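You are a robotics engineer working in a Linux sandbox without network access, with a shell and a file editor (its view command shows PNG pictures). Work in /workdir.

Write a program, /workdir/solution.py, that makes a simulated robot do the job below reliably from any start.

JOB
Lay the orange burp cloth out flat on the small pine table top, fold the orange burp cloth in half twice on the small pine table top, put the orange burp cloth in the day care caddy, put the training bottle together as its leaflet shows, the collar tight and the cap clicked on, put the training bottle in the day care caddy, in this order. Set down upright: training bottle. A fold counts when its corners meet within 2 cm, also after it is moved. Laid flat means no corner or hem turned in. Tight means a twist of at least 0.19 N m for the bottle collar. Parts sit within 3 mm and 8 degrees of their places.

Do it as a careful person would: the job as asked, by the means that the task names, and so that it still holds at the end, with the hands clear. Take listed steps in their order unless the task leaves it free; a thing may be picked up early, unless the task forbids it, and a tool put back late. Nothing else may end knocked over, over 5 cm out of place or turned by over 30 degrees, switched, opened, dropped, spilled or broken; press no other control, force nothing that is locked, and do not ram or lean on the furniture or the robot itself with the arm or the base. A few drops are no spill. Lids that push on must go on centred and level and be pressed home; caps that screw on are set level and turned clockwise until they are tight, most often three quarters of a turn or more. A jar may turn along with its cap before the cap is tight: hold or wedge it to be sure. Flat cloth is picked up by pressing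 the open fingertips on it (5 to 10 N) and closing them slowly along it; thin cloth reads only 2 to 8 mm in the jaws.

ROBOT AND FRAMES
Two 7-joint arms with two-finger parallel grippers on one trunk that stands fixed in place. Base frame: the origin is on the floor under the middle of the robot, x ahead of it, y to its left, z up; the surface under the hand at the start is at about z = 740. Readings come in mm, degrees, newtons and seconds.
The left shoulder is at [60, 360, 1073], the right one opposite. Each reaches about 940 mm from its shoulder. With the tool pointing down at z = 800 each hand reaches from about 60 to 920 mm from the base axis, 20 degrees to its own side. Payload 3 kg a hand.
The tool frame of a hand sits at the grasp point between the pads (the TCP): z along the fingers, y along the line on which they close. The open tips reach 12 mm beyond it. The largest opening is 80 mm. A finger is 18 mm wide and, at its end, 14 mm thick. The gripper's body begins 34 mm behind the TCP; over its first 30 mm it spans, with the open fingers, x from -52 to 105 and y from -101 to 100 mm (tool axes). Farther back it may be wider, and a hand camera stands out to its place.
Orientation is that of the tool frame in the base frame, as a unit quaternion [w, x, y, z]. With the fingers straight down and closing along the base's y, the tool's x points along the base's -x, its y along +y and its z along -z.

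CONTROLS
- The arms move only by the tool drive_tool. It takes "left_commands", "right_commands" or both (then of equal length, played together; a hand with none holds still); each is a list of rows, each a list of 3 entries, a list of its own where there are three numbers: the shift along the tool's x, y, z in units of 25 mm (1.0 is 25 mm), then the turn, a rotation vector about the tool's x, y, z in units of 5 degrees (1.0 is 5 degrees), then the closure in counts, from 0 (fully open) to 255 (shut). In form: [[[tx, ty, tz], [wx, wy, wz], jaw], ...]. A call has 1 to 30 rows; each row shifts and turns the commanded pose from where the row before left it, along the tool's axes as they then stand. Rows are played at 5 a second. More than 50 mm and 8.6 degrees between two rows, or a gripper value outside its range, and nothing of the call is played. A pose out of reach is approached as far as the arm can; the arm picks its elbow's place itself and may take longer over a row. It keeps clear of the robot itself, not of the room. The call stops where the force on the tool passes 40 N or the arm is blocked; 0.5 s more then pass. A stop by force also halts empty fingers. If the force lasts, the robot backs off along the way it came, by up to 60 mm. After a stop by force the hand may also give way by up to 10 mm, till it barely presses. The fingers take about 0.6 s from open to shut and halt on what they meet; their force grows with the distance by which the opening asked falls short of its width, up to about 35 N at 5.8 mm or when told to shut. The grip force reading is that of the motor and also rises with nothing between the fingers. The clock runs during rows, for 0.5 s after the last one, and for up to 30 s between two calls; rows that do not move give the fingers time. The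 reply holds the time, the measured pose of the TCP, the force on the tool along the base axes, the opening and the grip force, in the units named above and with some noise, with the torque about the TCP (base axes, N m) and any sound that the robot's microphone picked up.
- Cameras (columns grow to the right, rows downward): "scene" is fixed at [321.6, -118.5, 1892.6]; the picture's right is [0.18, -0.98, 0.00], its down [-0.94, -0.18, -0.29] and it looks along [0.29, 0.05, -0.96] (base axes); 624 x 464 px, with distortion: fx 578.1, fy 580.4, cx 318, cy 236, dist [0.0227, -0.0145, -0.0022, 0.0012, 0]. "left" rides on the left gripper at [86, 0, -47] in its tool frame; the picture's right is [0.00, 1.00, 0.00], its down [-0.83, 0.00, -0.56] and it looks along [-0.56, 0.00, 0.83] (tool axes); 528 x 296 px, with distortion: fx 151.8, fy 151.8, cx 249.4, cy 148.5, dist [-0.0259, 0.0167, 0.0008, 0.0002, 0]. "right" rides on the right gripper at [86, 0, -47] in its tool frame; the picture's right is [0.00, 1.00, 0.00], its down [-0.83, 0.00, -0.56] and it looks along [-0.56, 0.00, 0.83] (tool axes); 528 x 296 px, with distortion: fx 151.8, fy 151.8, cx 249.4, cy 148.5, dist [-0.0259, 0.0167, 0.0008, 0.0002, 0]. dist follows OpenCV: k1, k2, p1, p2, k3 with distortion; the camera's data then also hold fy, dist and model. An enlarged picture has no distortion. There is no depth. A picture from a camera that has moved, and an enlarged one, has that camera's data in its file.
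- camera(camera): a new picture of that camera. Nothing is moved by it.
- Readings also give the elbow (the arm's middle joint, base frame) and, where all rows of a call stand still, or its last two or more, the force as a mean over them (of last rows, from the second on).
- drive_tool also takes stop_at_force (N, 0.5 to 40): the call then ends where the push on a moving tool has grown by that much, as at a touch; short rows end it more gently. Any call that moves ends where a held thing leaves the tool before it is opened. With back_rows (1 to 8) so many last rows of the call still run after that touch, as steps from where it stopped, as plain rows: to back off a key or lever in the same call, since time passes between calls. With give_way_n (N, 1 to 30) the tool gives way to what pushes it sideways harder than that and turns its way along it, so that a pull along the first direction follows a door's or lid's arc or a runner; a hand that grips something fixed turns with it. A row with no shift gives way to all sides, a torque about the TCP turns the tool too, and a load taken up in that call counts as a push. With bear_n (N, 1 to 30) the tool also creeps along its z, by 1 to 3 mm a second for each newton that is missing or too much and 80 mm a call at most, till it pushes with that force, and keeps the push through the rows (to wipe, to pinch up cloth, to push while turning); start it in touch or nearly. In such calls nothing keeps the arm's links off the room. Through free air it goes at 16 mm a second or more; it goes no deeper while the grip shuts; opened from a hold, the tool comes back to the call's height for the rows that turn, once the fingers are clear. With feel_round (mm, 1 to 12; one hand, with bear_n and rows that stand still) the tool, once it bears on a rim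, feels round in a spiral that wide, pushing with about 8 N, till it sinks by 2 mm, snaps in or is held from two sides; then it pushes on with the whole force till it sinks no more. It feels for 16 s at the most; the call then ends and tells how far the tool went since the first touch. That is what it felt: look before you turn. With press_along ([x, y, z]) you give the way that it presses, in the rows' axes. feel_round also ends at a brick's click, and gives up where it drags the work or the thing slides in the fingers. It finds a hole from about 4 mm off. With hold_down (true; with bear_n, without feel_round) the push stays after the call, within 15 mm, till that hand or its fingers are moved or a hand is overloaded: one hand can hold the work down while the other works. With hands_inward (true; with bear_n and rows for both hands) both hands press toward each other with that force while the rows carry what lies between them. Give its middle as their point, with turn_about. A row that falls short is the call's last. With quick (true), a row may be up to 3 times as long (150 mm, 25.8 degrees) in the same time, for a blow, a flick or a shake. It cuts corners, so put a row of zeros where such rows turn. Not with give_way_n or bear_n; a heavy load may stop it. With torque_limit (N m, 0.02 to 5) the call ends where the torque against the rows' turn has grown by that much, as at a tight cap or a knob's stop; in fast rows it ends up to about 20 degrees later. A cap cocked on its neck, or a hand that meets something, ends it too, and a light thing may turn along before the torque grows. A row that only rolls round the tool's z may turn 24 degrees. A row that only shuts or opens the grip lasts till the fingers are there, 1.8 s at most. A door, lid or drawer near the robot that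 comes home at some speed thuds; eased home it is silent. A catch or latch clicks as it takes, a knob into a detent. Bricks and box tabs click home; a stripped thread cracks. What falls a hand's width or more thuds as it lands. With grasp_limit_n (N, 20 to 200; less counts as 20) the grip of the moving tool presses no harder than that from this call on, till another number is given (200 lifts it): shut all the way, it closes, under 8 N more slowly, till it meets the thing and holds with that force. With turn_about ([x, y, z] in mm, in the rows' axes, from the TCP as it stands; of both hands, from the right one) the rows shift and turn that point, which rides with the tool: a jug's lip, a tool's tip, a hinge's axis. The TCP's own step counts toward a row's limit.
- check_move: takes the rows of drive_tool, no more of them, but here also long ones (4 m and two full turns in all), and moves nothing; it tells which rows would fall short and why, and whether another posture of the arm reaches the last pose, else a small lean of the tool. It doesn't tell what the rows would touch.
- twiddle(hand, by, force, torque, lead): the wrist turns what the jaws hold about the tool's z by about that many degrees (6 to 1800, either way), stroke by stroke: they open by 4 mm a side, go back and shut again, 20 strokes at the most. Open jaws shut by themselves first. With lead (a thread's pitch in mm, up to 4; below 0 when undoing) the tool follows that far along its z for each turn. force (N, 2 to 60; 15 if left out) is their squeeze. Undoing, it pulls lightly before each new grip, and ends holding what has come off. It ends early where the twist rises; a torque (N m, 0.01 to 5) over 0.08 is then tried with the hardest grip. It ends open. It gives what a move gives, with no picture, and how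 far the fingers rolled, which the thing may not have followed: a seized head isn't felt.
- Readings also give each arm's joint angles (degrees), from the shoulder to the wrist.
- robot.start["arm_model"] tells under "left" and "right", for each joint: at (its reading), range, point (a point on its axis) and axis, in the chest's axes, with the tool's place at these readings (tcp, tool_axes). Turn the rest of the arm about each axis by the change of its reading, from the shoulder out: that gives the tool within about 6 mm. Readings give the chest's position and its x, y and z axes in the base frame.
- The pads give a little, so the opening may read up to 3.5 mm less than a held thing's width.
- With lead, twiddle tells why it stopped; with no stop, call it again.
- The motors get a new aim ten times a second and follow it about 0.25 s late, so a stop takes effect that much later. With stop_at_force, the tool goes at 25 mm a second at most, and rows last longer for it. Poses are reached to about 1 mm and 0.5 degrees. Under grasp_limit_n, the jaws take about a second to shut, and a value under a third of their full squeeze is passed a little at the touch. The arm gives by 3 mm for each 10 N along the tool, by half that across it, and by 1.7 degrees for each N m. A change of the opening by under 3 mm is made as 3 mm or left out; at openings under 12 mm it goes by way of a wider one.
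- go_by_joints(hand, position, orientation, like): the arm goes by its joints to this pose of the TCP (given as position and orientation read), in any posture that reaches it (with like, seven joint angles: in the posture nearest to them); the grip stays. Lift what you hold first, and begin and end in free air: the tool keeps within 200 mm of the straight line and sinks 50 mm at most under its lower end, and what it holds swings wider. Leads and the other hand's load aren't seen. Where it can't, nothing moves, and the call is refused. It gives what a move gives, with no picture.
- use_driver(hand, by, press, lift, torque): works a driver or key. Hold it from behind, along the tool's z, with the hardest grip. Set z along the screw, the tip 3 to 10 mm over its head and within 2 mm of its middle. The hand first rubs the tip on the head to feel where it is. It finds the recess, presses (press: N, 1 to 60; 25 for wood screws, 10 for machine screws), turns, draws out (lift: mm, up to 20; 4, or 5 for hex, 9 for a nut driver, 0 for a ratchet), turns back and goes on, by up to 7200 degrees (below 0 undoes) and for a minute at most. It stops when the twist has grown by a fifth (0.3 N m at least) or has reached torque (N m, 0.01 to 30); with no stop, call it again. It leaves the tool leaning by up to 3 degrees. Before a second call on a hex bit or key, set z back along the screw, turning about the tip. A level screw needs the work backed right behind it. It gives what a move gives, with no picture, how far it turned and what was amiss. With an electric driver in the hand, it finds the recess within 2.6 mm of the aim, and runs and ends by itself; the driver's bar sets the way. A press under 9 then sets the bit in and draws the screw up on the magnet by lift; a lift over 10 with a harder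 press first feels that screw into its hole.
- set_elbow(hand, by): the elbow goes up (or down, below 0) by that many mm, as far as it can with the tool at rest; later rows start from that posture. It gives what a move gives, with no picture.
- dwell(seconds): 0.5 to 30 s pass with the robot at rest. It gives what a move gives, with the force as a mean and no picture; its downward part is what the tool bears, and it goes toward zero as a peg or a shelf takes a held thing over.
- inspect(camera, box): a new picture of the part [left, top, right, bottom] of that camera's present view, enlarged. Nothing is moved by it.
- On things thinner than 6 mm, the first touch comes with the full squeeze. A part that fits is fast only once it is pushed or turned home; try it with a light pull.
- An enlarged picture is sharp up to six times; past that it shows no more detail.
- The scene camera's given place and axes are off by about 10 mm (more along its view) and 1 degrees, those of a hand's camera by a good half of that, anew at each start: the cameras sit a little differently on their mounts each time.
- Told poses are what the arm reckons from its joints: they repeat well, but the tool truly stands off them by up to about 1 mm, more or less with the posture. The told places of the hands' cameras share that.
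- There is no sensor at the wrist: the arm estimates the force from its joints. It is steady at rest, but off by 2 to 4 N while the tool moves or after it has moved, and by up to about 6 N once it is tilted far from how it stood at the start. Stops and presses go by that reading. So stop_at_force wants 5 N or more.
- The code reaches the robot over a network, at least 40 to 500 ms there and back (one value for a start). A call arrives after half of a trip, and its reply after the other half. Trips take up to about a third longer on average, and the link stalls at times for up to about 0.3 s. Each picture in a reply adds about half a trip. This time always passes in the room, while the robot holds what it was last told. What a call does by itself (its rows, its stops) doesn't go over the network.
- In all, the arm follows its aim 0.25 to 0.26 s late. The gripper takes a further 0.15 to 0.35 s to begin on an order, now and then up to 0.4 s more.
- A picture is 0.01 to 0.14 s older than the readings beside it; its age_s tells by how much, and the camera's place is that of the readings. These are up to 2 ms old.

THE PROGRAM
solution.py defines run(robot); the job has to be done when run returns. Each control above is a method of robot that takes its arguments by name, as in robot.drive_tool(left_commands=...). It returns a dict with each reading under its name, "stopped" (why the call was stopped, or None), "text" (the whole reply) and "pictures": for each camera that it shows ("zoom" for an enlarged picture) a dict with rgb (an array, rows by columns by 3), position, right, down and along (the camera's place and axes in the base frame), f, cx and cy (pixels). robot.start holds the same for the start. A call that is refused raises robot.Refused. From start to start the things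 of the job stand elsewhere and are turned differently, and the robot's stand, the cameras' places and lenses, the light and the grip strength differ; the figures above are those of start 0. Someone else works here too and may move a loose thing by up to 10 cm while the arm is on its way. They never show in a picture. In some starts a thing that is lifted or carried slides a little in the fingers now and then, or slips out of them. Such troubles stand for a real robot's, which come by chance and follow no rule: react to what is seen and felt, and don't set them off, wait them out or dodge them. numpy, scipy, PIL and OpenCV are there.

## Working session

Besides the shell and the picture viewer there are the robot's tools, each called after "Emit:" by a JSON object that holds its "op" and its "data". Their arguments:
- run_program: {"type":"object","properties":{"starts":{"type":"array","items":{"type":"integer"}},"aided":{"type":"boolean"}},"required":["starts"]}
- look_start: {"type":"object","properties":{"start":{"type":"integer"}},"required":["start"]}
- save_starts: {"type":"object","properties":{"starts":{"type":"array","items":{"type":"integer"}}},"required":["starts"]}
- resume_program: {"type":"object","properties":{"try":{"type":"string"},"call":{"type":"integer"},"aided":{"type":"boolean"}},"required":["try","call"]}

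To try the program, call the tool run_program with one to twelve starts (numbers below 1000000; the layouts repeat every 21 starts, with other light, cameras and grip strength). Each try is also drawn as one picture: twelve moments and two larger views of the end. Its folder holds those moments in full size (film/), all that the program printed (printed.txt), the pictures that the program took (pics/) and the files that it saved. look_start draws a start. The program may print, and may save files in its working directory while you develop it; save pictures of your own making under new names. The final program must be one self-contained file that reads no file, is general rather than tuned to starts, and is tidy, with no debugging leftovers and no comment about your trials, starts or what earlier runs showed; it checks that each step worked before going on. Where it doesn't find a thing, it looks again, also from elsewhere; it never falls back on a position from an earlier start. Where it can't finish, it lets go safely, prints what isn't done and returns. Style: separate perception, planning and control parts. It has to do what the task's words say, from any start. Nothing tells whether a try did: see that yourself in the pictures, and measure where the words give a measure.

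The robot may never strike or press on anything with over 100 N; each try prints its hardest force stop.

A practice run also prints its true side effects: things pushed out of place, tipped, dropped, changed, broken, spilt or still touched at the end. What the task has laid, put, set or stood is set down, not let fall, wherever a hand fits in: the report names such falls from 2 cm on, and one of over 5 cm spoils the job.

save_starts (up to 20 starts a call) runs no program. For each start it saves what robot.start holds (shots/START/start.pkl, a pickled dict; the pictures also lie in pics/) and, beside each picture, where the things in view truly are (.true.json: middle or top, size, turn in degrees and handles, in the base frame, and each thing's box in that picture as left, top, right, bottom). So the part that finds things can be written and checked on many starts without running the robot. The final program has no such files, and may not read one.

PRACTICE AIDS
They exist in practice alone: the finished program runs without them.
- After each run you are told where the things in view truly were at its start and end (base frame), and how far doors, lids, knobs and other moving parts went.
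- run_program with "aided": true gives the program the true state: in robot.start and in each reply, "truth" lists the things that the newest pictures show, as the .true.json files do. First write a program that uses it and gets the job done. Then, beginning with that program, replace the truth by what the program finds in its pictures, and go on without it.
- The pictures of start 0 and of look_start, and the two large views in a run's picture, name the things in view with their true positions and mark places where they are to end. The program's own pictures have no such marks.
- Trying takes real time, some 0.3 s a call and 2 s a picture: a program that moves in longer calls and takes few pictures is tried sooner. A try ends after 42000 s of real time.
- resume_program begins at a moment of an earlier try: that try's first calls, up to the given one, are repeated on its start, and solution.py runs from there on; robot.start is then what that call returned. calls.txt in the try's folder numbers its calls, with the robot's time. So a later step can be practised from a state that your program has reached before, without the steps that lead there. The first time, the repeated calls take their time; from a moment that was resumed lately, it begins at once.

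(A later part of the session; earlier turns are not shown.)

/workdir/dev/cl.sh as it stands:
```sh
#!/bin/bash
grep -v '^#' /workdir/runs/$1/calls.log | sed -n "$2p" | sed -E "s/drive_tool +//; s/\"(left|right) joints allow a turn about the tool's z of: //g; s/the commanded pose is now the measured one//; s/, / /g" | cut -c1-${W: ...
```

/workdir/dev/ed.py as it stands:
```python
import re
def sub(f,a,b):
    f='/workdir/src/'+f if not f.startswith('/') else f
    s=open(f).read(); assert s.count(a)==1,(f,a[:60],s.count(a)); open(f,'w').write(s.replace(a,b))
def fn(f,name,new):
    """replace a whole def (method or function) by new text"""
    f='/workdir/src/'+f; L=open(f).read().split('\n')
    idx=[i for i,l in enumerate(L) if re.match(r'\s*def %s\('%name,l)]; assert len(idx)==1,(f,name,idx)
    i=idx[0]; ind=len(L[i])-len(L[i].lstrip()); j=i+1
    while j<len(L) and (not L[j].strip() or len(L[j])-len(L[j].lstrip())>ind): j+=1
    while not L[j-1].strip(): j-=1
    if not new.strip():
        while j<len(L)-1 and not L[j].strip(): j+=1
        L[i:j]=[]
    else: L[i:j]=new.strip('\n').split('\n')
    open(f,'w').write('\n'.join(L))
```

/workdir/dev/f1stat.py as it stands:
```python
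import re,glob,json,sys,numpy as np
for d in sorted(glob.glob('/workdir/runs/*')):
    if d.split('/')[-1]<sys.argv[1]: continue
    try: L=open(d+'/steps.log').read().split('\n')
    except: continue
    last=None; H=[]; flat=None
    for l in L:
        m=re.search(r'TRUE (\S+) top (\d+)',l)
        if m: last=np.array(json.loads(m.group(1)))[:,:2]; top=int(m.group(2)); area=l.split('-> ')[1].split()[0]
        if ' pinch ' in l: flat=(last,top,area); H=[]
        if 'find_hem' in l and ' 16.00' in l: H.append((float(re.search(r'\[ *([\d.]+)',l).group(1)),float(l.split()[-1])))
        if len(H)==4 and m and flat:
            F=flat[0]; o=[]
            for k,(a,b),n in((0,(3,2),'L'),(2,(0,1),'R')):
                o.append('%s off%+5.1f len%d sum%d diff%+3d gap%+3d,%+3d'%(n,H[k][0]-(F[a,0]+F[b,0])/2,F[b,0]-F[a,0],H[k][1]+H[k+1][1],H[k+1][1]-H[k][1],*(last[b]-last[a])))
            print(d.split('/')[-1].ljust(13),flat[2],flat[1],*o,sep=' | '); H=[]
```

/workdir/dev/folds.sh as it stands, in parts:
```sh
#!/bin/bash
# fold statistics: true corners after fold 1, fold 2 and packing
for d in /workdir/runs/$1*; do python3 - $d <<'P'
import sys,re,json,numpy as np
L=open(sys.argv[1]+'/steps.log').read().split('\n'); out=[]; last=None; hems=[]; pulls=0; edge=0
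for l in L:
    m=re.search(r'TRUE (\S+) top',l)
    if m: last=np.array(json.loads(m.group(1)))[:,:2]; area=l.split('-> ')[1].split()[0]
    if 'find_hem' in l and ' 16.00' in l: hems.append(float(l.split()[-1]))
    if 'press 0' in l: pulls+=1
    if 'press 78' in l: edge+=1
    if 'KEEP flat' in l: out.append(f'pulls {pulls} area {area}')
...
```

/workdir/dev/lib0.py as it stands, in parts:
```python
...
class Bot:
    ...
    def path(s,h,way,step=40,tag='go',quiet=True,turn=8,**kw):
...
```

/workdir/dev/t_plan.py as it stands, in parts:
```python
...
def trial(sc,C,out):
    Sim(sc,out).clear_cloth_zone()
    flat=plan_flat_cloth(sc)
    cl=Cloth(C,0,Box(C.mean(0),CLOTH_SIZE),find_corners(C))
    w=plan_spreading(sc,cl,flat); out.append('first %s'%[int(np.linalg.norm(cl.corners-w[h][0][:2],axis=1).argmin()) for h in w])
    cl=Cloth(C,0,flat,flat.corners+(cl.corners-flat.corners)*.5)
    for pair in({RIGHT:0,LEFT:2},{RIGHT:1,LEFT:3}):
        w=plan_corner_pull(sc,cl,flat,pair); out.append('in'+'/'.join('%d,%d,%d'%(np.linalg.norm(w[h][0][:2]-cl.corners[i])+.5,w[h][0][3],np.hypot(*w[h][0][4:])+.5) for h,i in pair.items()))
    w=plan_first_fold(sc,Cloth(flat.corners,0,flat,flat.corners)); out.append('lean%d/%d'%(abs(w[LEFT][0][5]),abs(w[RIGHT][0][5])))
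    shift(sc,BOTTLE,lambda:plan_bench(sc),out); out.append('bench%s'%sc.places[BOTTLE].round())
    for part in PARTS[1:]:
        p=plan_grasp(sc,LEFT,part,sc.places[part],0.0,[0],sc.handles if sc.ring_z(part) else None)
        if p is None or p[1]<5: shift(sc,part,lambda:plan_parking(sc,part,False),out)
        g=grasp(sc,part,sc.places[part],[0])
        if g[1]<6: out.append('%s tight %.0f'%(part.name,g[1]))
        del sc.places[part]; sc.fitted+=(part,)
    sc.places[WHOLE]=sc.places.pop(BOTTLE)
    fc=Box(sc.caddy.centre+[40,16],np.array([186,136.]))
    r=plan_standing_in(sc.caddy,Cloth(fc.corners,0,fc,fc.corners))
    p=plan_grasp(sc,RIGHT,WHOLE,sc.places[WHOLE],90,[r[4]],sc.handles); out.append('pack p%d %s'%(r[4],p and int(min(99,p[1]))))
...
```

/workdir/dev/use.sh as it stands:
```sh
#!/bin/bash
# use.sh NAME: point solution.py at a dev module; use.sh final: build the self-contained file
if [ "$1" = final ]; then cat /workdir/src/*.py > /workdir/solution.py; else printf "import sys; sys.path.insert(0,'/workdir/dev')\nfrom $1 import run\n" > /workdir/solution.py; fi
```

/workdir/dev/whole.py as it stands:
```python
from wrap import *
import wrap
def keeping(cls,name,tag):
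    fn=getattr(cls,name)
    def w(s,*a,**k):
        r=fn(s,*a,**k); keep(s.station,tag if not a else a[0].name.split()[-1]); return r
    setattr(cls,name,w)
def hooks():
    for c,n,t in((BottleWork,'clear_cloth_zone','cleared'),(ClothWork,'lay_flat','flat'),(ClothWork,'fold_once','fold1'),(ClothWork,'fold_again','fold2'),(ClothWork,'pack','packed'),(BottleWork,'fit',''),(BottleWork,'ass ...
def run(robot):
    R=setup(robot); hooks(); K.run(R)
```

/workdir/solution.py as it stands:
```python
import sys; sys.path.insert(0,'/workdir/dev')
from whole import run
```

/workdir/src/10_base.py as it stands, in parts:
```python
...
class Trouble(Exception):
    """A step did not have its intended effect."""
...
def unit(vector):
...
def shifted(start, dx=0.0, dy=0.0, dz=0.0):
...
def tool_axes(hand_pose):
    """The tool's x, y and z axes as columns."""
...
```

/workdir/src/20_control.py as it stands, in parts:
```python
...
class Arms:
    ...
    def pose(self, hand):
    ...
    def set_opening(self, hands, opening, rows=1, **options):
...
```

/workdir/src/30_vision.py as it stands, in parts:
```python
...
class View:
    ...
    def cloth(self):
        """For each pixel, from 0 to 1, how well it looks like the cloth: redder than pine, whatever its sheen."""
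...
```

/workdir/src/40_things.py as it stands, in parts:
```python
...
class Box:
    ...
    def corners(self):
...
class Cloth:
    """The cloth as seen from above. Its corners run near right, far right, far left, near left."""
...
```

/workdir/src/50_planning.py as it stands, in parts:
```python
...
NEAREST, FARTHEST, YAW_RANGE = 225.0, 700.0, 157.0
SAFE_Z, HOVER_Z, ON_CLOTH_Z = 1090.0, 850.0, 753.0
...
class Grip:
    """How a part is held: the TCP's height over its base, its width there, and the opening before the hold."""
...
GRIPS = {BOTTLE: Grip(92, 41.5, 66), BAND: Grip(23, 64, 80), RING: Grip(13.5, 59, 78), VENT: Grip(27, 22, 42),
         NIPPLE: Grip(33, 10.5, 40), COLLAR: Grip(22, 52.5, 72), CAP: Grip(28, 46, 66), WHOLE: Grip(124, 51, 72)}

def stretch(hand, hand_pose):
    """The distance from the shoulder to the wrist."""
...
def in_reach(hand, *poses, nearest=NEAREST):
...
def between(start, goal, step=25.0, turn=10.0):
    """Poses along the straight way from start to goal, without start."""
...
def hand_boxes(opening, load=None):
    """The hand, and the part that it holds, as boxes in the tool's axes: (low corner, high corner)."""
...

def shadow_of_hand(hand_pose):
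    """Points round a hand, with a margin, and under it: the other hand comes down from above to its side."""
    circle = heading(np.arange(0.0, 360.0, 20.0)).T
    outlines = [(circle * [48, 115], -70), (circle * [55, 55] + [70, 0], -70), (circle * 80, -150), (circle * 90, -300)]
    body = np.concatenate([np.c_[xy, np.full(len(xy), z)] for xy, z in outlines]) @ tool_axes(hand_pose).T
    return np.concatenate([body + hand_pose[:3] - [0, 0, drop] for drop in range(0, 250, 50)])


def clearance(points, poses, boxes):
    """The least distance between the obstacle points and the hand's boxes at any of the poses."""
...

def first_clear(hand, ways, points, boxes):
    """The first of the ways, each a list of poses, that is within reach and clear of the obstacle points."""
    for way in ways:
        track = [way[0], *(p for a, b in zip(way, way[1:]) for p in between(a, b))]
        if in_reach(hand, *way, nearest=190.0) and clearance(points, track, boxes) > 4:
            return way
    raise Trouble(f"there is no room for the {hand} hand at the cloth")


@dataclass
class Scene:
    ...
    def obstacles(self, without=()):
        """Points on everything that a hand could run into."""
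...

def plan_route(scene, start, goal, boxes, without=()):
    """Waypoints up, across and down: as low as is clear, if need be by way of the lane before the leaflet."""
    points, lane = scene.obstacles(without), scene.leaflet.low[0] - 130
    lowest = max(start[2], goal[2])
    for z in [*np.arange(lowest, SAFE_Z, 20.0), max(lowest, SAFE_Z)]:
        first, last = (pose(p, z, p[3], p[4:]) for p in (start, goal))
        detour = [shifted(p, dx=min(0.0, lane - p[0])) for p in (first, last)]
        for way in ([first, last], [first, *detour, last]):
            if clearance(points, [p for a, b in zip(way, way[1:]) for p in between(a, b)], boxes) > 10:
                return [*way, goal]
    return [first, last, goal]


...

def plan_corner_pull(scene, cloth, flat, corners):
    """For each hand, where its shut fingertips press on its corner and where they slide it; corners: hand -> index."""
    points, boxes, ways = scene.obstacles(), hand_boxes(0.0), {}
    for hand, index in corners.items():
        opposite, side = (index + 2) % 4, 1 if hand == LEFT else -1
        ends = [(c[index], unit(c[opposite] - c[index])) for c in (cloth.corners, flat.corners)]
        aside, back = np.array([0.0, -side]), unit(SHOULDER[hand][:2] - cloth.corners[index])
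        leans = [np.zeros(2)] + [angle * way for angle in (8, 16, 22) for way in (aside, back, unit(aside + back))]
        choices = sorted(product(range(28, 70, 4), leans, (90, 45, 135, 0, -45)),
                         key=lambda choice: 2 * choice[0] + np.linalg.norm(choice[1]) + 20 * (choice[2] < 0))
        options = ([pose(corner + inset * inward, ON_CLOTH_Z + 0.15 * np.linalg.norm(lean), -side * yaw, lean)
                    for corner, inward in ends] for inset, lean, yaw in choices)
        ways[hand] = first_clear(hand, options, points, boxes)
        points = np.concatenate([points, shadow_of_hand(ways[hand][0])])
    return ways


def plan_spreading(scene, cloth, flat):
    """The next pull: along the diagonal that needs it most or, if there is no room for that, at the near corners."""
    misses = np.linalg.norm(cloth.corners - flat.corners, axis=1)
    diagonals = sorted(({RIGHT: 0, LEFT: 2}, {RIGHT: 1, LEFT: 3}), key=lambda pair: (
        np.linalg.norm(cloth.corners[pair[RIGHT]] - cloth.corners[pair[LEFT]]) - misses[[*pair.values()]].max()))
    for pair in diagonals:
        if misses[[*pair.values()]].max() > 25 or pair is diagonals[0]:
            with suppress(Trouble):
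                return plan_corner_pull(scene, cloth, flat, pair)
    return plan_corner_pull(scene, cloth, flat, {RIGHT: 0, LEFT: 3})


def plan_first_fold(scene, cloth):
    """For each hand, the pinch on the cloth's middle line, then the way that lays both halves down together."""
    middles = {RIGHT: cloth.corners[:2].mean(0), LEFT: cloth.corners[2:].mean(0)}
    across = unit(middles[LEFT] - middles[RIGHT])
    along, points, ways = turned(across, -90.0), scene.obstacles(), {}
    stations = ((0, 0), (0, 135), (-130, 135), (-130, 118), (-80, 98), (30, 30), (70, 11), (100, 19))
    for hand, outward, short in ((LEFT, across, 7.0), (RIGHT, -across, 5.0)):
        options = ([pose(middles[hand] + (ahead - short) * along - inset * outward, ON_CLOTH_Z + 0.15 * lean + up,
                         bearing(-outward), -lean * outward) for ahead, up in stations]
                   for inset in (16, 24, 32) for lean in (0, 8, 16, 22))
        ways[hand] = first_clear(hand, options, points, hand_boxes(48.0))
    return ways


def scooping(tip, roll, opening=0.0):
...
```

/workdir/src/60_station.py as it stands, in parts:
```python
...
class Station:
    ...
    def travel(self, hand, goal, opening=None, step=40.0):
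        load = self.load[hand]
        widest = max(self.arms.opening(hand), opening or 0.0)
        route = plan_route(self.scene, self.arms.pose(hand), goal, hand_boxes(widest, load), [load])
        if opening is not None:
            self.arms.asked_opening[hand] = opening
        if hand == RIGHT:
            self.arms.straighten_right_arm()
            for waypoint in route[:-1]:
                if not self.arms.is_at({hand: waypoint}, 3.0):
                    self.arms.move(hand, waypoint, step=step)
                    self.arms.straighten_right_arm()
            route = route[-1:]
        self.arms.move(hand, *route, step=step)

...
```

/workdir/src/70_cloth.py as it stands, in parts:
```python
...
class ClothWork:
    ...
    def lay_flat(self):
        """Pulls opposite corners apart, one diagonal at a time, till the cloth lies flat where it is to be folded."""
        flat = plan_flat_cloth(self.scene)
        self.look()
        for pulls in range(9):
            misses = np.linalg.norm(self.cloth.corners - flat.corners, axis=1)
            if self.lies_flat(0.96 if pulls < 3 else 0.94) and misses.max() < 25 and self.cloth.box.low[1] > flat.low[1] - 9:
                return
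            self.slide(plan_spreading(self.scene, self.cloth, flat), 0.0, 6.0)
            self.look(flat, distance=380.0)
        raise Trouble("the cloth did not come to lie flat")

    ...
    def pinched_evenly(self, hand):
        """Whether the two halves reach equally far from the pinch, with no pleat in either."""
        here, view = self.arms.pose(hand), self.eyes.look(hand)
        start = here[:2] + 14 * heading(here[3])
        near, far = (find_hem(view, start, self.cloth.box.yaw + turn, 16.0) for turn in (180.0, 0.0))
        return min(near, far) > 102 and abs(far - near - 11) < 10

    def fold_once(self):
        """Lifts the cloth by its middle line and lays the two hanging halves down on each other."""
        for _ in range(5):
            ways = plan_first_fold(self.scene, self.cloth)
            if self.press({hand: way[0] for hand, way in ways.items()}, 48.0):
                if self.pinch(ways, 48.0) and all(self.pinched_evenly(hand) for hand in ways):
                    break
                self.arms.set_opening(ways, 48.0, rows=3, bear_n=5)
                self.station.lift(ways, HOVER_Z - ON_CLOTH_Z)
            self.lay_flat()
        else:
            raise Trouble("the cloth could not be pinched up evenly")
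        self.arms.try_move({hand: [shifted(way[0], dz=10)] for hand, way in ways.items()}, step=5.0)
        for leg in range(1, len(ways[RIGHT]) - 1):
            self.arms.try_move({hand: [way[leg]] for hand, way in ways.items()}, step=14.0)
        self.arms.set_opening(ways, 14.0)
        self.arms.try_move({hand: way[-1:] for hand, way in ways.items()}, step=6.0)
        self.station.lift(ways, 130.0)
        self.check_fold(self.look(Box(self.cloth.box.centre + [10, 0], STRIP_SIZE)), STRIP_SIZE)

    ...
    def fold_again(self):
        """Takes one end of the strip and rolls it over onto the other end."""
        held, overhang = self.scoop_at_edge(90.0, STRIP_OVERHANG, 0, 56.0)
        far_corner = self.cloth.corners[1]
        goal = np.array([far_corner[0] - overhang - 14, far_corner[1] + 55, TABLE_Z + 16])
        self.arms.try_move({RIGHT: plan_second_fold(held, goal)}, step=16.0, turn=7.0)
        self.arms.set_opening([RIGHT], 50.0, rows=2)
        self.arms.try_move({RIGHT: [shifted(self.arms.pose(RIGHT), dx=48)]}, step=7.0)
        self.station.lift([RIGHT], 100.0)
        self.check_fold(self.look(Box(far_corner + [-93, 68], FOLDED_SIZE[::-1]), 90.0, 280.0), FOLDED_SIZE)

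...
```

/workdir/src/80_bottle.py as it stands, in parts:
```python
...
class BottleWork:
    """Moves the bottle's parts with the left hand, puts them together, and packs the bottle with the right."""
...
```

```bash
cd /workdir; python - <<'E'
import sys; sys.path.insert(0,'dev')
from ed import *
fn('50_planning.py','shadow_of_hand','')
fn('50_planning.py','first_clear','''
def first_clear(hand, ways, points, boxes):
    """The first of the ways, each a list of poses, that is within reach and clear of the obstacle points, or None."""
    for way in ways:
        track = [way[0], *(p for a, b in zip(way, way[1:]) for p in between(a, b))]
        if in_reach(hand, *way, nearest=190.0) and clearance(points, track, boxes) > 4:
            return way
    return None
''')
fn('50_planning.py','plan_route','''
def plan_route(scene, hand, start, goal, boxes, without=()):
    """Waypoints up, across and down: as low as is clear, if need be by way of the lane before the leaflet."""
    points, lane = scene.obstacles(without), scene.leaflet.low[0] - 130
    low, high = sorted((start[2], goal[2]))
    top = max(high, SAFE_Z)
    for z in [*np.arange(high, top, 20.0), top, *np.arange(high - 20, low, -20.0)]:
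        first, last = (pose(p, z, p[3], p[4:]) for p in (start, goal))
        if max(stretch(hand, first), stretch(hand, last)) > FARTHEST + 3:
            continue
        detour = [shifted(p, dx=min(0.0, lane - p[0])) for p in (first, last)]
        for way in ([first, last], [first, *detour, last]):
            if clearance(points, [p for a, b in zip(way, way[1:]) for p in between(a, b)], boxes) > 10:
                return [*way, goal]
    return [*(pose(p, top, p[3], p[4:]) for p in (start, goal)), goal]
''')
sub('60_station.py','plan_route(self.scene, self.arms','plan_route(self.scene, hand, self.arms')
fn('50_planning.py','plan_corner_pull','''
def plan_corner_pull(scene, hand, cloth, flat, index):
    """Where a hand's shut fingertips press on a corner and where they slide it; None if there is no room for that."""
    side = 1 if hand == LEFT else -1
    ends = [(c[index], unit(c[(index + 2) % 4] - c[index])) for c in (cloth.corners, flat.corners)]
    aside, back = np.array([0.0, -side]), unit(SHOULDER[hand][:2] - cloth.corners[index])
    leans = [np.zeros(2)] + [angle * way for angle in (8, 16, 22) for way in (aside, back, unit(aside + back))]
    choices = sorted(product(range(28, 70, 4), leans, (90, 45, 135, 0, -45)),
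                     key=lambda choice: 2 * choice[0] + np.linalg.norm(choice[1]) + 20 * (choice[2] < 0))
    ways = ([pose(corner + inset * inward, ON_CLOTH_Z + 0.15 * np.linalg.norm(lean), -side * yaw, lean)
             for corner, inward in ends] for inset, lean, yaw in choices)
    return first_clear(hand, ways, scene.obstacles(), hand_boxes(0.0))
''')
fn('50_planning.py','plan_spreading','''
def plan_spreading(scene, cloth, flat):
    """The next pull, hand -> way, on the diagonal that needs it most; by one hand if there is no room for two."""
    misses = np.linalg.norm(cloth.corners - flat.corners, axis=1)
    for right, left in sorted(((0, 2), (1, 3)), key=lambda pair: (
            np.linalg.norm(cloth.corners[pair[0]] - cloth.corners[pair[1]]) - misses[[*pair]].max())):
        ways = {hand: way for hand, index in ((RIGHT, right), (LEFT, left))
                if (way := plan_corner_pull(scene, hand, cloth, flat, index))}
        wrists = [way[0][:3] - 200 * tool_axes(way[0])[:, 2] for way in ways.values()]
        if len(ways) == 2 and np.linalg.norm(wrists[0] - wrists[1]) > 270:
            return ways
        outward = {hand: (way[1] - way[0])[:2] @ unit(way[0][:2] - cloth.corners.mean(0)) for hand, way in ways.items()}
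        for hand in sorted(ways, key=outward.get, reverse=True):
            if outward[hand] > 15:
                return {hand: ways[hand]}
    raise Trouble("there is no room for the hands at the cloth's corners")
''')
sub('50_planning.py','for hand, outward, short in ((LEFT, across, 7.0), (RIGHT, -across, 5.0)):','for hand, outward in ((LEFT, across), (RIGHT, -across)):')
sub('50_planning.py','(ahead - short)','(ahead - 3)')
sub('50_planning.py','''hand_boxes(48.0))
    return ways''','''hand_boxes(48.0))
        if ways[hand] is None:
            raise Trouble(f"there is no room for the {hand} hand at the cloth")
    return ways''')
sub('50_planning.py','NIPPLE: Grip(33, 10.5, 40)','NIPPLE: Grip(35.5, 10.5, 40)')
sub('70_cloth.py','return min(near, far) > 102 and abs(far - near - 11) < 10','return near + far > 227.5 and -2 < far - near < 13')
sub('70_cloth.py','self.arms.set_opening(ways, 48.0, rows=3, bear_n=5)','self.arms.set_opening(ways, 64.0, rows=3, bear_n=5)')
sub('70_cloth.py','far_corner[1] + 55','far_corner[1] + 53')
s=open('dev/t_plan.py').read()
i=s.index("    w=plan_spreading(sc,cl,flat)"); j=s.index("    w=plan_first_fold")
s=s[:i]+'''    w=plan_spreading(sc,cl,flat); out.append('first %s'%[(int(np.linalg.norm(cl.corners-w[h][0][:2],axis=1).argmin()),int(np.linalg.norm(w[h][1][:2]-w[h][0][:2]))) for h in w])
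    for f in (1,.5):
      c2=Cloth(C,0,flat,flat.corners+(cl.corners-flat.corners)*f)
      out.append('in '+'/'.join('-' if (w:=plan_corner_pull(sc,h,c2,flat,i)) is None else '%d,%d,%d'%(np.linalg.norm(w[0][:2]-c2.corners[i])+.5,w[0][3],np.hypot(*w[0][4:])+.5) for h,i in((RIGHT,0),(LEFT,2))+((RIGHT,1),(LEFT,3))*(f<1)))
'''+s[j:]
open('dev/t_plan.py','w').write(s)
E
cd dev; python t_plan.py | sed -E 's/\] .*first/] first/; s/lean.*//' 
```

```text
0 [710 -82] first [(2, 101)] in 28,90,16/28,-90,0 in 28,90,16/28,-90,0/28,90,16/28,-90,0 
1 [760 -82] first [(0, 146)] in 28,90,16/28,-90,8 in 28,90,16/28,-90,0/28,90,16/28,-90,0 
2 [810 -32] first [(0, 152)] in 28,90,16/28,-90,0 in 28,90,16/28,-90,0/28,90,16/28,-90,0 
3 [ 710 -133] first [(0, 129)] in 28,90,16/28,-90,0 in 28,90,16/28,-90,0/28,90,16/28,-90,0 
4 [760 -32] first [(0, 124)] in 28,90,16/28,-90,0 in 28,90,16/28,-90,0/28,90,16/28,-90,0 
5 [610 -82] first [(2, 151)] in 28,90,16/28,-90,8 in 28,90,16/28,-90,8/28,90,16/28,-90,0 
6 [710 -83] first [(2, 134)] in 28,90,16/28,0,0 in 28,90,16/28,0,0/28,90,16/28,-90,0 
7 [710 -82] first [(2, 118)] in 28,90,16/28,-90,0 in 28,90,16/28,-90,0/28,90,16/28,-90,0 
8 [ 810 -132] first [(0, 157)] in 28,90,16/- in 28,90,16/28,-90,8/28,90,16/28,-90,0 
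9 [760 -33] first [(0, 144)] in 28,90,16/28,-90,0 in 28,90,16/28,-90,0/28,90,16/28,-90,0 
10 [610 -83] first [(2, 171)] in 28,90,16/28,0,0 in 28,90,16/28,0,0/28,0,16/28,-90,0 
11 [610 -82] first [(2, 160)] in 28,90,16/28,-45,0 in 28,90,16/28,-45,0/28,45,16/28,-90,0 
12 [ 710 -133] first [(0, 116)] in 28,90,16/28,-90,0 in 28,90,16/28,-90,0/28,90,16/28,-90,0 
13 [710 -33] first [(2, 120)] in 28,90,16/28,-90,0 in 28,90,16/28,-90,0/28,90,16/28,-90,0 
14 [710 -83] first [(0, 160)] in 28,90,16/28,-90,0 in 28,90,16/28,-90,0/28,90,16/28,-90,0 
15 [760 -82] first [(0, 89)] in 28,90,16/28,-90,0 in 28,90,16/28,-90,0/28,90,16/28,-90,0 
16 [710 -82] first [(2, 133)] in 28,90,16/28,-90,0 in 28,90,16/28,-90,0/28,90,16/28,-90,0 
17 [710 -33] first [(2, 119)] in 28,90,16/28,-90,0 in 28,90,16/28,-90,0/28,90,16/28,-90,0 
18 [610 -82] first [(2, 150)] in 28,90,16/28,-90,0 in 28,90,16/28,-90,0/28,45,16/28,-90,0 
19 [710 -82] first [(0, 136)] in 28,90,16/28,-90,0 in 28,90,16/28,-90,0/28,90,16/28,-90,0 
20 [ 660 -132] first [(2, 144)] in 28,90,16/28,-90,0 in 28,90,16/28,-90,0/28,45,16/28,-90,0 
bad 0
```

```bash
cd /workdir; cat > dev/clothonly.py <<'E'
from whole import *
import whole
def run(robot):
    def stop(*a): raise Trouble('CLOTH OK')
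    BottleWork.assemble=stop; whole.run(robot)
E
dev/use.sh clothonly
```

```text
(no output)
```

Emit:
{"op": "run_program", "data": {"starts": [214,216,218,228], "aided": true}}

```text
start 214: the program ran to its end; ended at 551 s after 326 calls; force stops 1, the hardest at 50 N; side effects: back doorway door is still touched; picture: runs/110_start214/film.png
truly, at the start (base frame, mm): orange burp cloth middle [623.0, -40.0, 751.0], its own corners [[555.0, -160.0, 741.0], [800.0, -166.0, 746.0], [693.0, 82.0, 741.0], [446.0, 86.0, 742.0]], 61% lying open; small pine table top top [760.0, -32.0, 740.0], turned 90.0 degrees; day caddy top [620.0, -345.0, 744.0], turned -90.0 degrees; training bottle middle [842.0, 304.0, 789.0], turned -81.0 degrees; name band middle [763.0, 166.0, 749.0], turned 35.0 degrees; handle ring middle [642.0, 328.0, 757.0], turned -68.0 degrees; air vent middle [482.0, 307.0, 751.0], turned 101.0 degrees; bottle nipple middle [440.0, 165.0, 758.0], turned -83.0 degrees; bottle collar middle [658.0, 170.0, 752.0], turned 126.0 degrees; travel cap middle [746.0, 332.0, 761.0], turned -84.0 degrees; day care caddy middle [620.0, -345.0, 770.0], turned -90.0 degrees
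truly, at the end (base frame, mm): orange burp cloth middle [476.0, -108.0, 742.0], its own corners [[383.0, -40.0, 735.0], [384.0, -41.0, 734.0], [397.0, -44.0, 744.0], [391.0, -37.0, 744.0]], 28% lying open; small pine table top top [760.0, -32.0, 740.0], turned 90.0 degrees; day caddy top [620.0, -345.0, 744.0], turned -90.0 degrees; training bottle middle [842.0, 304.0, 789.0], turned -81.0 degrees; name band middle [763.0, 166.0, 749.0], turned 35.0 degrees; handle ring middle [642.0, 328.0, 757.0], turned -68.0 degrees; air vent middle [482.0, 307.0, 751.0], turned 101.0 degrees; bottle nipple middle [445.0, 221.0, 758.0], turned -85.0 degrees; bottle collar middle [577.0, 221.0, 752.0], turned 148.0 degrees; travel cap middle [746.0, 332.0, 761.0], turned -84.0 degrees; day care caddy middle [620.0, -345.0, 770.0], turned -90.0 degrees; lemon bar middle [550.0, 533.0, 754.0], turned -89.0 degrees; fudge brownie middle [550.0, 608.0, 754.0], turned -87.0 degrees; small baking sheet middle [605.0, 570.0, 746.0], turned -90.0 degrees
Stopped: the cloth does not lie in the caddy.
Not done: put the cloth in the caddy; put the bottle together; put the bottle in the caddy.

start 216: the program ran to its end; ended at 93 s after 70 calls; force stops 0; side effects: none; picture: runs/110_start216/film.png
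truly, at the start (base frame, mm): orange burp cloth middle [548.0, -111.0, 751.0], its own corners [[453.0, -210.0, 741.0], [689.0, -277.0, 746.0], [645.0, -9.0, 741.0], [406.0, 54.0, 742.0]], 60% lying open; small pine table top top [710.0, -82.0, 740.0], turned 90.0 degrees; day caddy top [570.0, -395.0, 744.0], turned -90.0 degrees; training bottle middle [638.0, 298.0, 789.0], turned 152.0 degrees; name band middle [759.0, 211.0, 749.0], turned 62.0 degrees; handle ring middle [455.0, 172.0, 757.0], turned 56.0 degrees; air vent middle [477.0, 317.0, 751.0], turned 66.0 degrees; bottle nipple middle [637.0, 177.0, 758.0], turned 46.0 degrees; bottle collar middle [741.0, 377.0, 752.0], turned 99.0 degrees; travel cap middle [741.0, 84.0, 761.0], turned -97.0 degrees; chocolate chip blondie middle [610.0, 483.0, 754.0], turned -93.0 degrees; lemon bar middle [500.0, 483.0, 754.0], turned -89.0 degrees; small baking sheet middle [555.0, 520.0, 746.0], turned -90.0 degrees; day care caddy middle [570.0, -395.0, 770.0], turned -90.0 degrees; raspberry bar middle [610.0, 558.0, 754.0], turned -91.0 degrees; fudge brownie middle [500.0, 558.0, 754.0], turned -87.0 degrees
truly, at the end (base frame, mm): orange burp cloth middle [548.0, -111.0, 751.0], its own corners [[453.0, -210.0, 741.0], [689.0, -277.0, 746.0], [645.0, -9.0, 741.0], [406.0, 54.0, 742.0]], 60% lying open; small pine table top top [710.0, -82.0, 740.0], turned 90.0 degrees; day caddy top [570.0, -395.0, 744.0], turned -90.0 degrees; training bottle middle [638.0, 298.0, 789.0], turned 152.0 degrees; name band middle [759.0, 211.0, 749.0], turned 62.0 degrees; handle ring middle [426.0, 209.0, 757.0], turned 60.0 degrees; air vent middle [477.0, 317.0, 751.0], turned 66.0 degrees; bottle nipple middle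 [637.0, 177.0, 758.0], turned 46.0 degrees; bottle collar middle [741.0, 377.0, 752.0], turned 99.0 degrees; travel cap middle [741.0, 84.0, 761.0], turned -97.0 degrees; lemon bar middle [500.0, 483.0, 754.0], turned -89.0 degrees; day care caddy middle [570.0, -395.0, 770.0], turned -90.0 degrees; fudge brownie middle [500.0, 558.0, 754.0], turned -87.0 degrees; small baking sheet middle [555.0, 520.0, 746.0], turned -90.0 degrees; chocolate chip blondie middle [610.0, 483.0, 754.0], turned -93.0 degrees; raspberry bar middle [610.0, 558.0, 754.0], turned -91.0 degrees
Stopped: a hand did not get where it was sent (out of reach).
Not done: lay the cloth out flat; fold the cloth in half twice; put the cloth in the caddy; put the bottle together; put the bottle in the caddy.

start 218: the program ran to its end; ended at 125 s after 80 calls; force stops 1, the hardest at 40 N; side effects: none; picture: runs/110_start218/film.png
truly, at the start (base frame, mm): orange burp cloth middle [720.0, -158.0, 751.0], its own corners [[638.0, -267.0, 741.0], [879.0, -307.0, 746.0], [805.0, -46.0, 741.0], [561.0, -10.0, 742.0]], 60% lying open; small pine table top top [810.0, -133.0, 740.0], turned 90.0 degrees; day caddy top [670.0, -445.0, 744.0], turned -90.0 degrees; training bottle middle [792.0, 252.0, 789.0], turned -177.0 degrees; name band middle [716.0, 108.0, 749.0], turned 138.0 degrees; handle ring middle [508.0, 159.0, 757.0], turned -93.0 degrees; air vent middle [554.0, 281.0, 751.0], turned 30.0 degrees; bottle nipple middle [613.0, 128.0, 758.0], turned 6.0 degrees; bottle collar middle [646.0, 210.0, 752.0], turned -45.0 degrees; travel cap middle [815.0, 132.0, 761.0], turned 134.0 degrees; day care caddy middle [670.0, -445.0, 770.0], turned -90.0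 degrees; lemon bar middle [600.0, 432.0, 754.0], turned -89.0 degrees; chocolate chip blondie middle [710.0, 432.0, 754.0], turned -93.0 degrees; bottle leaflet middle [995.0, -149.0, 873.0], turned -94.0 degrees; small baking sheet middle [655.0, 470.0, 746.0], turned -90.0 degrees
truly, at the end (base frame, mm): orange burp cloth middle [657.0, -176.0, 746.0], its own corners [[475.0, -301.0, 741.0], [747.0, -339.0, 741.0], [805.0, -46.0, 741.0], [563.0, 6.0, 741.0]], 79% lying open; small pine table top top [810.0, -133.0, 740.0], turned 90.0 degrees; day caddy top [670.0, -445.0, 744.0], turned -90.0 degrees; training bottle middle [792.0, 252.0, 789.0], turned -177.0 degrees; name band middle [714.0, 131.0, 749.0], turned 109.0 degrees; handle ring middle [508.0, 159.0, 757.0], turned -93.0 degrees; air vent middle [554.0, 281.0, 751.0], turned 30.0 degrees; bottle nipple middle [613.0, 128.0, 758.0], turned 6.0 degrees; bottle collar middle [646.0, 210.0, 752.0], turned -45.0 degrees; travel cap middle [815.0, 132.0, 761.0], turned 134.0 degrees; lemon bar middle [600.0, 432.0, 754.0], turned -89.0 degrees; fudge brownie middle [600.0, 507.0, 754.0], turned -87.0 degrees; day care caddy middle [670.0, -445.0, 770.0], turned -90.0 degrees; small baking sheet middle [655.0, 470.0, 746.0], turned -90.0 degrees
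Stopped: a hand did not get where it was sent (stopped in row 14 (right hand): the force on the tool passed its limit at 40 N (the readings are from after the stop) (hand on the other arm); the commanded pose is now the measured one).
Not done: lay the cloth out flat; fold the cloth in half twice; put the cloth in the caddy; put the bottle together; put the bottle in the caddy.

start 228: the program ran to its end; ended at 151 s after 94 calls; force stops 0; side effects: none; picture: runs/110_start228/film.png
truly, at the start (base frame, mm): orange burp cloth middle [413.0, -72.0, 751.0], its own corners [[318.0, -171.0, 741.0], [557.0, -235.0, 745.0], [509.0, 31.0, 741.0], [269.0, 91.0, 742.0]], 60% lying open; small pine table top top [610.0, -82.0, 740.0], turned 90.0 degrees; day caddy top [470.0, -395.0, 744.0], turned -90.0 degrees; training bottle middle [541.0, 211.0, 789.0], turned -7.0 degrees; name band middle [765.0, 264.0, 749.0], turned -86.0 degrees; handle ring middle [308.0, 289.0, 757.0], turned 73.0 degrees; air vent middle [415.0, 147.0, 751.0], turned 150.0 degrees; bottle nipple middle [642.0, 163.0, 758.0], turned -101.0 degrees; bottle collar middle [315.0, 158.0, 752.0], turned -32.0 degrees; travel cap middle [793.0, 166.0, 761.0], turned 102.0 degrees; day care caddy middle [470.0, -395.0, 770.0], turned -90.0 degrees; chocolate chip blondie middle [510.0, 483.0, 754.0], turned -93.0 degrees; bottle leaflet middle [794.0, -157.0, 873.0], turned -96.0 degrees; lemon bar middle [400.0, 483.0, 754.0], turned -89.0 degrees; small baking sheet middle [455.0, 520.0, 746.0], turned -90.0 degrees; raspberry bar middle [510.0, 558.0, 754.0], turned -91.0 degrees
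truly, at the end (base frame, mm): orange burp cloth middle [413.0, -72.0, 751.0], its own corners [[318.0, -171.0, 741.0], [557.0, -235.0, 745.0], [509.0, 31.0, 741.0], [269.0, 91.0, 742.0]], 60% lying open; small pine table top top [610.0, -82.0, 740.0], turned 90.0 degrees; day caddy top [470.0, -395.0, 744.0], turned -90.0 degrees; training bottle middle [547.0, 271.0, 789.0], turned -11.0 degrees; name band middle [765.0, 264.0, 749.0], turned -86.0 degrees; handle ring middle [308.0, 289.0, 757.0], turned 73.0 degrees; air vent middle [416.0, 169.0, 751.0], turned 162.0 degrees; bottle nipple middle [642.0, 163.0, 758.0], turned -101.0 degrees; bottle collar middle [427.0, 329.0, 752.0], turned -68.0 degrees; travel cap middle [793.0, 166.0, 761.0], turned 102.0 degrees; day care caddy middle [470.0, -395.0, 770.0], turned -90.0 degrees; lemon bar middle [400.0, 483.0, 754.0], turned -89.0 degrees; chocolate chip blondie middle [510.0, 483.0, 754.0], turned -93.0 degrees; small baking sheet middle [455.0, 520.0, 746.0], turned -90.0 degrees; fudge brownie middle [400.0, 558.0, 754.0], turned -87.0 degrees; raspberry bar middle [510.0, 558.0, 754.0], turned -91.0 degrees
Stopped: a hand did not get where it was sent (out of reach).
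Not done: lay the cloth out flat; fold the cloth in half twice; put the cloth in the caddy; put the bottle together; put the bottle in the caddy.
```

```bash
cd /workdir; dev/folds.sh 110; python dev/f1stat.py 110;  cat > dev/sp.sh <<'E'
#!/bin/bash
for d in /workdir/runs/$1*; do basename $d;  sed -n '/KEEP cleared/,/ pinch /p' $d/steps.log | grep -E "find_cloth|!" | tail -n +2 | sed -E 's/find_cloth .*-> ([0-9.]+) .*TRUE/C \1/; s/,74[0-9]\]/]/g; s/ gaps.*//' | cut -c1-150; done
E
chmod +x dev/sp.sh; dev/sp.sh 110
```

```text
110_start214 pulls 3 area 0.978 hem[5, 7] f1 R+3 L+8 slides 3 f2 [[0,1],[-14,5],[-8,-3]] g14
110_start216
110_start218
110_start228
110_start214  | 0.978 | 743 | L off +0.6 len276 sum234 diff +5 gap +8, +0 | R off +1.1 len276 sum232 diff +7 gap +3, +0
110_start214
65 C 0.601 [[555,-160],[800,-166],[693,82],[446,86]] top 777 0.61
80 find_cloth [569.9 -15.8] [181. 231.] -> None TRUE [[428,-206],[698,-239],[693,82],[447,94]] top 775 0.79
84 C 0.770 [[428,-206],[698,-239],[693,82],[447,94]] top 775 0.79
85 C 0.776 [[428,-206],[698,-239],[693,82],[447,94]] top 775 0.79
106 C 0.889 [[428,-204],[704,-211],[708,166],[435,124]] top 763 0.91
127 C 0.978 [[429,-199],[705,-207],[707,173],[431,174]] top 743 0.99
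110_start216
59 C 0.587 [[453,-210],[689,-277],[645,-9],[406,54]] top 776 0.6
62 ! press 0.00 a hand did not get where it was sent (out of reach)
62 ! lay_flat a hand did not get where it was sent (out of reach)
110_start218
51 C 0.590 [[638,-267],[879,-307],[805,-46],[561,-10]] top 776 0.6
66 find_cloth [ 618.2 -114.4] [181. 231.] -> None TRUE [[475,-301],[747,-339],[805,-46],[563,6]] top 772 0.79
70 C 0.759 [[475,-301],[747,-339],[805,-46],[563,6]] top 772 0.79
71 C 0.765 [[475,-301],[747,-339],[805,-46],[563,6]] top 772 0.79
72 ! press 0.00 a hand did not get where it was sent (stopped in row 14 (right hand): the force on the tool passed its limit at 40 N (the readings are
72 ! lay_flat a hand did not get where it was sent (stopped in row 14 (right hand): the force on the tool passed its limit at 40 N (the readings are f
110_start228
81 C 0.600 [[318,-171],[557,-235],[509,31],[269,91]] top 776 0.6
84 ! press 0.00 a hand did not get where it was sent (out of reach)
84 ! lay_flat a hand did not get where it was sent (out of reach)
```

```bash
cd /workdir; dev/cl.sh 110_start218 66,76 | cut -c1-300; echo; dev/cl.sh 110_start216 60,62 | cut -c1-300; echo; sed -n '/KEEP fold2/,$p' runs/110_start214/steps.log | sed -E 's/find_cloth .*-> /C /' | cut -c1-170
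```

```text
66 None inspect {'camera': 'right' 'box': [112 32 381 183]} 
67 106.0 r[2] [680.4 -114.9 1095.7] F[-1.0 -0.3 -0.4] Tz-0.08 w80.1 g0.0 E[314 -271 1259] J[20 41 -2 53 8 107 20] [[100.0 -240.0]"]
68 107.1 r[2] [695.1 -152.0 1094.9] F[0.2 1.7 -1.0] Tz-0.05 w80.1 g0.1 E[281 -288 1301] J[19 31 -3 69 6 92 16] [[110.0 -230.0]"]
69 108.0 r[1] [695.6 -152.9 1113.9] F[0.6 -0.4 -1.1] Tz-0.04 w80.1 g0.0 E[282 -287 1300] J[19 31 -3 66 5 95 16] [[110.0 -230.0]"]
70 None camera {'camera': 'right'} 
71 None inspect {'camera': 'right' 'box': [100 8 377 164]} 
72 112.2 l[15] [689.5 7.7 1089.4] F[0.7 -0.6 -0.4] Tz0.06 w0.0 g7.3 E[220 255 1337] ['left hand out of reach approached as far as the arm can: row 14 (row 14: the arm would meet the other arm; short by 6.0 mm and 1.' [120.0 -240.0]" 'stopped in row 14 (right h
73 113.3 l[2] [689.5 7.2 1099.8] F[0.3 -1.3 -2.2] Tz0.04 w0.0 g7.9 E[217 257 1339] [[110.0 -230.0]"]
74 114.2 l[1] [689.8 8.3 1099.7] F[0.5 -1.6 -1.4] Tz-0.01 w0.0 g7.8 E[217 257 1339] [[110.0 -230.0]"]
75 117.4 l[12] [400.0 379.0 1099.5] F[1.1 -1.7 -0.7] Tz0.03 w0.0 g7.8 E[-74 430 1363] [[170.0 -270.0]"]
76 118.3 l[1] [399.9 381.4 1090.8] F[-0.2 -0.4 2.5] Tz-0.01 w0.0 g7.8 E[-71 429 1364] [[170.0 -270.0]"]

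60 78.9 l[12] [581.4 47.9 1091.4] F[0.9 0.5 0.4] Tz-0.08 w5.8 g0.0 E[186 307 1370] ['left hand out of reach approached as far as the arm can: row 10 (row 10: the arm would meet the other arm; short by 12.0 mm and 2' [230.0 -100.0]"]
61 79.7 l[3] [581.4 47.9 1091.1] F[0.7 0.5 0.5] Tz-0.08 w0.0 g7.0 E[186 307 1370] ['left hand out of reach approached as far as the arm can: row 1 (row 1: the arm would meet the other arm; short by 30.0 mm and 6.0' [230.0 -100.0]"]
62 80.5 l[3] [581.4 47.9 1091.1] F[0.8 0.5 0.5] Tz-0.08 w0.0 g7.1 E[186 307 1370] ['left hand out of reach approached as far as the arm can: row 1 (row 1: the arm would meet the other arm; short by 30.0 mm and 6.0' [230.0 -100.0]"]

248 KEEP fold2 248
253 find_caddy Box[761.6 -32. ][720. 935.]0.0 -> Box[ 619.4 -348. ][340. 210.]-0.1
259 press 78.00 -> True
272 C 0.255 Box[ 479.4 -107.8][194.3 143.2]-4.9 [[383,-169],[565,-185],[581,-46],[388,-34]] TRUE [[388,-34,741],[388,-34,740],[402,-40,745],[397,-31,744]] top 757 0.27 ga
275 find_front_edge Box[761.6 -32. ][720. 935.]0.0 -107.80 -> 401.69 (true 400.00)
275 find_hem [ 461.7 -107.8] 180.00 100.00 -> 78.76
281 press 78.00 -> True
289 C 0.254 Box[ 479.9 -108.4][192.  144.1]-0.8 [[386,-173],[569,-180],[575,-39],[392,-36]] TRUE [[383,-40,737],[384,-41,736],[396,-45,744],[391,-37,743]] top 757 0.28 ga
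293 find_front_edge Box[761.7 -32. ][720. 935.]0.0 -108.45 -> 401.79 (true 400.00)
293 find_hem [ 461.8 -108.4] 180.00 100.00 -> 77.38
293 turn_to_edge 180.00 19.50 -> 17.38
296 can_follow right ([390.  -88.4 847.8  90.  -25.    0. ] [390.  -88.4 767.8  90.  -25.    0. ] [394.  -88.4 751.9  90.  -25.    0. ] [406.  -88.4 743.9  90.  -25.    0
299 scoop -88.37 -> [409.3 -88.4 745. ]
312 C None TRUE [[383,-40,735],[384,-41,734],[397,-44,744],[391,-37,744]] top 757 0.28 gaps [2, 9, 17]
315 C None TRUE [[383,-40,735],[384,-41,734],[397,-44,744],[391,-37,744]] top 757 0.28 gaps [2, 9, 17]
318 C None TRUE [[383,-40,735],[384,-41,734],[397,-44,744],[391,-37,744]] top 757 0.28 gaps [2, 9, 17]
318 ! pack the cloth does not lie in the caddy
318 > let_go
326 let_go -> None
```

```bash
cd /workdir; dev/cl.sh 110_start214 294,326 | cut -c1-290;  python dev/pic_at.py 110_start214 a.jpg 2 1 248 289 293 312
```

```text
294 497.5 r[5] [393.4 -87.7 894.1] F[1.2 -1.3 -0.5] Tz-0.02 w79.8 g0.1 E[118 -320 1392] J[44 -2 -8 155 -68 16 11] [[110.0 -210.0]"]
295 498.7 r[2] [393.5 -89.5 847.4] F[-0.3 1.0 0.5] Tz0.05 w79.8 g0.1 E[156 -286 1376] J[43 7 -9 151 -84 13 26] [[90.0 -230.0]"]
296 None check_move  
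297 500.6 r[4] [393.6 -88.0 768.1] F[-0.2 -0.2 0.1] Tz0.03 w79.8 g0.0 E[210 -231 1332] J[44 23 -8 141 -111 12 56] [[70.0 -330.0]"]
298 504.6 r[16] [430.7 -87.8 766.8] F[-21.9 -0.1 -15.0] Tz-0.3 w80.0 g0.7 E[227 -230 1321] J[42 26 -11 137 -105 9 46] [[70.0 -330.0]"]
299 505.8 {'grasp_limit_n': 200} r[10] [424.4 -87.8 763.7] F[-2.6 -0.3 -1.0] Tz-0.07 w67.0 g2.4 E[228 -229 1320] J[42 26 -10 137 -107 9 48] [[70.0 -330.0]" 'stopped in row 2 (right hand): the force on the tool passed its limit at 50 N (the readings are from af
300 510.6 r[20] [563.6 -89.7 1011.6] F[0.6 0.7 0.0] Tz-0.1 w0.0 g20.8 E[175 -317 1375] J[4 8 25 118 -4 54 -59] [[180.0 -150.0]"]
301 512.5 go_by_joints {'hand': 'right'} r[0] [563.6 -90.1 1011.3] F[0.0 0.6 -1.5] Tz-0.16 w0.0 g20.2 E[165 -300 1376] J[32 7 -4 119 1 54 -62] 
302 516.0 r[13] [756.0 -331.1 1010.0] F[-1.4 0.6 0.6] Tz0.02 w0.0 g19.9 E[287 -331 1305] J[11 30 -11 86 6 65 -91] [[230.0 -120.0]"]
303 522.5 r[29] [580.3 -332.6 768.9] F[-1.0 0.6 0.9] Tz0.07 w0.0 g20.3 E[283 -320 1307] J[13 29 -9 131 12 20 -95] [[250.0 -160.0]"]
304 524.1 r[1] [580.4 -332.6 769.1] F[-0.9 0.6 0.9] Tz0.08 w43.7 g0.3 E[283 -320 1307] J[13 29 -9 131 12 20 -95] [[250.0 -160.0]"]
305 526.1 r[6] [539.1 -331.6 770.1] F[-0.2 -0.3 0.4] Tz-0.16 w43.7 g0.2 E[266 -322 1323] J[14 25 -8 139 12 16 -95] [[250.0 -170.0]"]
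306 527.3 r[2] [538.9 -332.3 779.8] F[0.2 -1.6 -0.1] Tz-0.38 w43.7 g0.1 E[258 -323 1329] J[14 24 -9 140 11 17 -95] [[250.0 -170.0]"]
307 529.1 r[5] [539.7 -331.9 920.4] F[-0.2 1.2 -0.2] Tz-0.17 w43.7 g0.0 E[155 -350 1385] J[17 2 -14 141 1 37 -87] [[200.0 -120.0]"]
308 530.3 r[2] [539.6 -332.8 965.1] F[-1.5 0.0 -0.8] Tz-0.23 w79.6 g0.1 E[126 -359 1393] J[17 -3 -13 139 -1 43 -86] [[200.0 -120.0]"]
309 531.6 go_by_joints {'hand': 'right'} r[0] [539.5 -332.8 964.8] F[-1.6 0.1 -1.3] Tz-0.24 w79.6 g0.2 E[126 -359 1393] J[17 -3 -13 139 -1 43 -86] 
310 533.2 r[4] [670.7 -285.6 964.6] F[-0.4 1.1 0.4] Tz-0.12 w79.6 g0.0 E[242 -303 1337] J[22 21 -11 107 -20 59 -66] [[230.0 -150.0]"]
311 534.2 r[1] [670.6 -286.5 964.2] F[-2.0 -0.1 -1.9] Tz-0.02 w79.6 g0.1 E[241 -303 1339] J[22 21 -11 107 -21 58 -66] [[230.0 -150.0]"]
312 None inspect {'camera': 'right' 'box': [164 47 388 173]} 
313 535.9 r[2] [619.2 -286.2 963.7] F[-0.7 -0.1 -0.2] Tz-0.05 w79.6 g0.1 E[204 -314 1362] J[23 13 -11 119 -23 56 -63] [[230.0 -150.0]"]
314 536.9 r[1] [618.9 -286.2 964.0] F[-1.0 -0.8 0.0] Tz-0.03 w79.6 g0.1 E[204 -313 1362] J[23 13 -11 118 -23 56 -63] [[230.0 -150.0]"]
315 None inspect {'camera': 'right' 'box': [132 45 359 172]} 
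316 538.8 r[3] [704.9 -285.4 964.9] F[0.4 -0.1 1.4] Tz-0.17 w79.6 g0.0 E[267 -298 1318] J[21 27 -10 98 -19 62 -68] [[230.0 -150.0]"]
317 539.8 r[1] [704.6 -286.0 964.0] F[0.4 -0.7 0.8] Tz-0.08 w79.6 g0.1 E[265 -299 1319] J[21 26 -10 99 -20 61 -68] [[230.0 -150.0]"]
318 None inspect {'camera': 'right' 'box': [183 45 410 172]} 
319 541.5 l[2] [400.5 380.0 1100.3] F[-0.6 0.3 -1.5] Tz-0.09 w14.1 g0.1 E[-73 334 1370] [[170.0 -270.0]"]
320 542.5 l[1] [400.4 379.9 1100.1] F[-0.7 0.3 -1.4] Tz-0.1 w14.1 g0.0 E[-73 334 1370] [[170.0 -270.0]"]
321 543.5 l[1] [400.3 379.9 1091.0] F[-0.6 -0.3 1.6] Tz-0.05 w14.1 g0.0 E[-71 334 1371] [[170.0 -270.0]"]
322 544.6 r[2] [704.1 -286.4 973.9] F[-1.0 1.4 0.1] Tz-0.08 w79.6 g0.0 E[261 -300 1322] J[21 26 -10 99 -20 62 -69] [[230.0 -150.0]"]
323 545.6 r[1] [704.3 -286.1 980.2] F[-1.7 0.6 0.0] Tz-0.16 w79.6 g0.1 E[259 -300 1324] J[21 25 -10 98 -20 62 -69] [[230.0 -150.0]"]
324 547.1 r[3] [704.6 -285.9 1090.4] F[-0.1 0.4 -0.2] Tz-0.06 w79.6 g0.0 E[237 -307 1341] J[21 20 -10 90 -19 76 -73] [[200.0 -140.0]"]
325 549.9 r[8] [419.7 -318.2 1088.6] F[-0.1 0.5 1.1] Tz0.03 w79.6 g0.2 E[-41 -420 1377] J[21 -35 -13 149 -9 66 -76] [[260.0 -180.0]" 'the right forearm leant on something up to 36 N' 'stopped in row 8 (right hand): the arm was blocked; ']
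326 550.9 r[1] [420.0 -319.6 1090.7] F[0.5 0.3 0.1] Tz-0.04 w79.6 g0.2 E[-42 -420 1378] J[21 -35 -13 148 -8 66 -76] [[260.0 -180.0]" 'the right forearm leant on something up to 26 N']
[248, 289, 293, 312]
```

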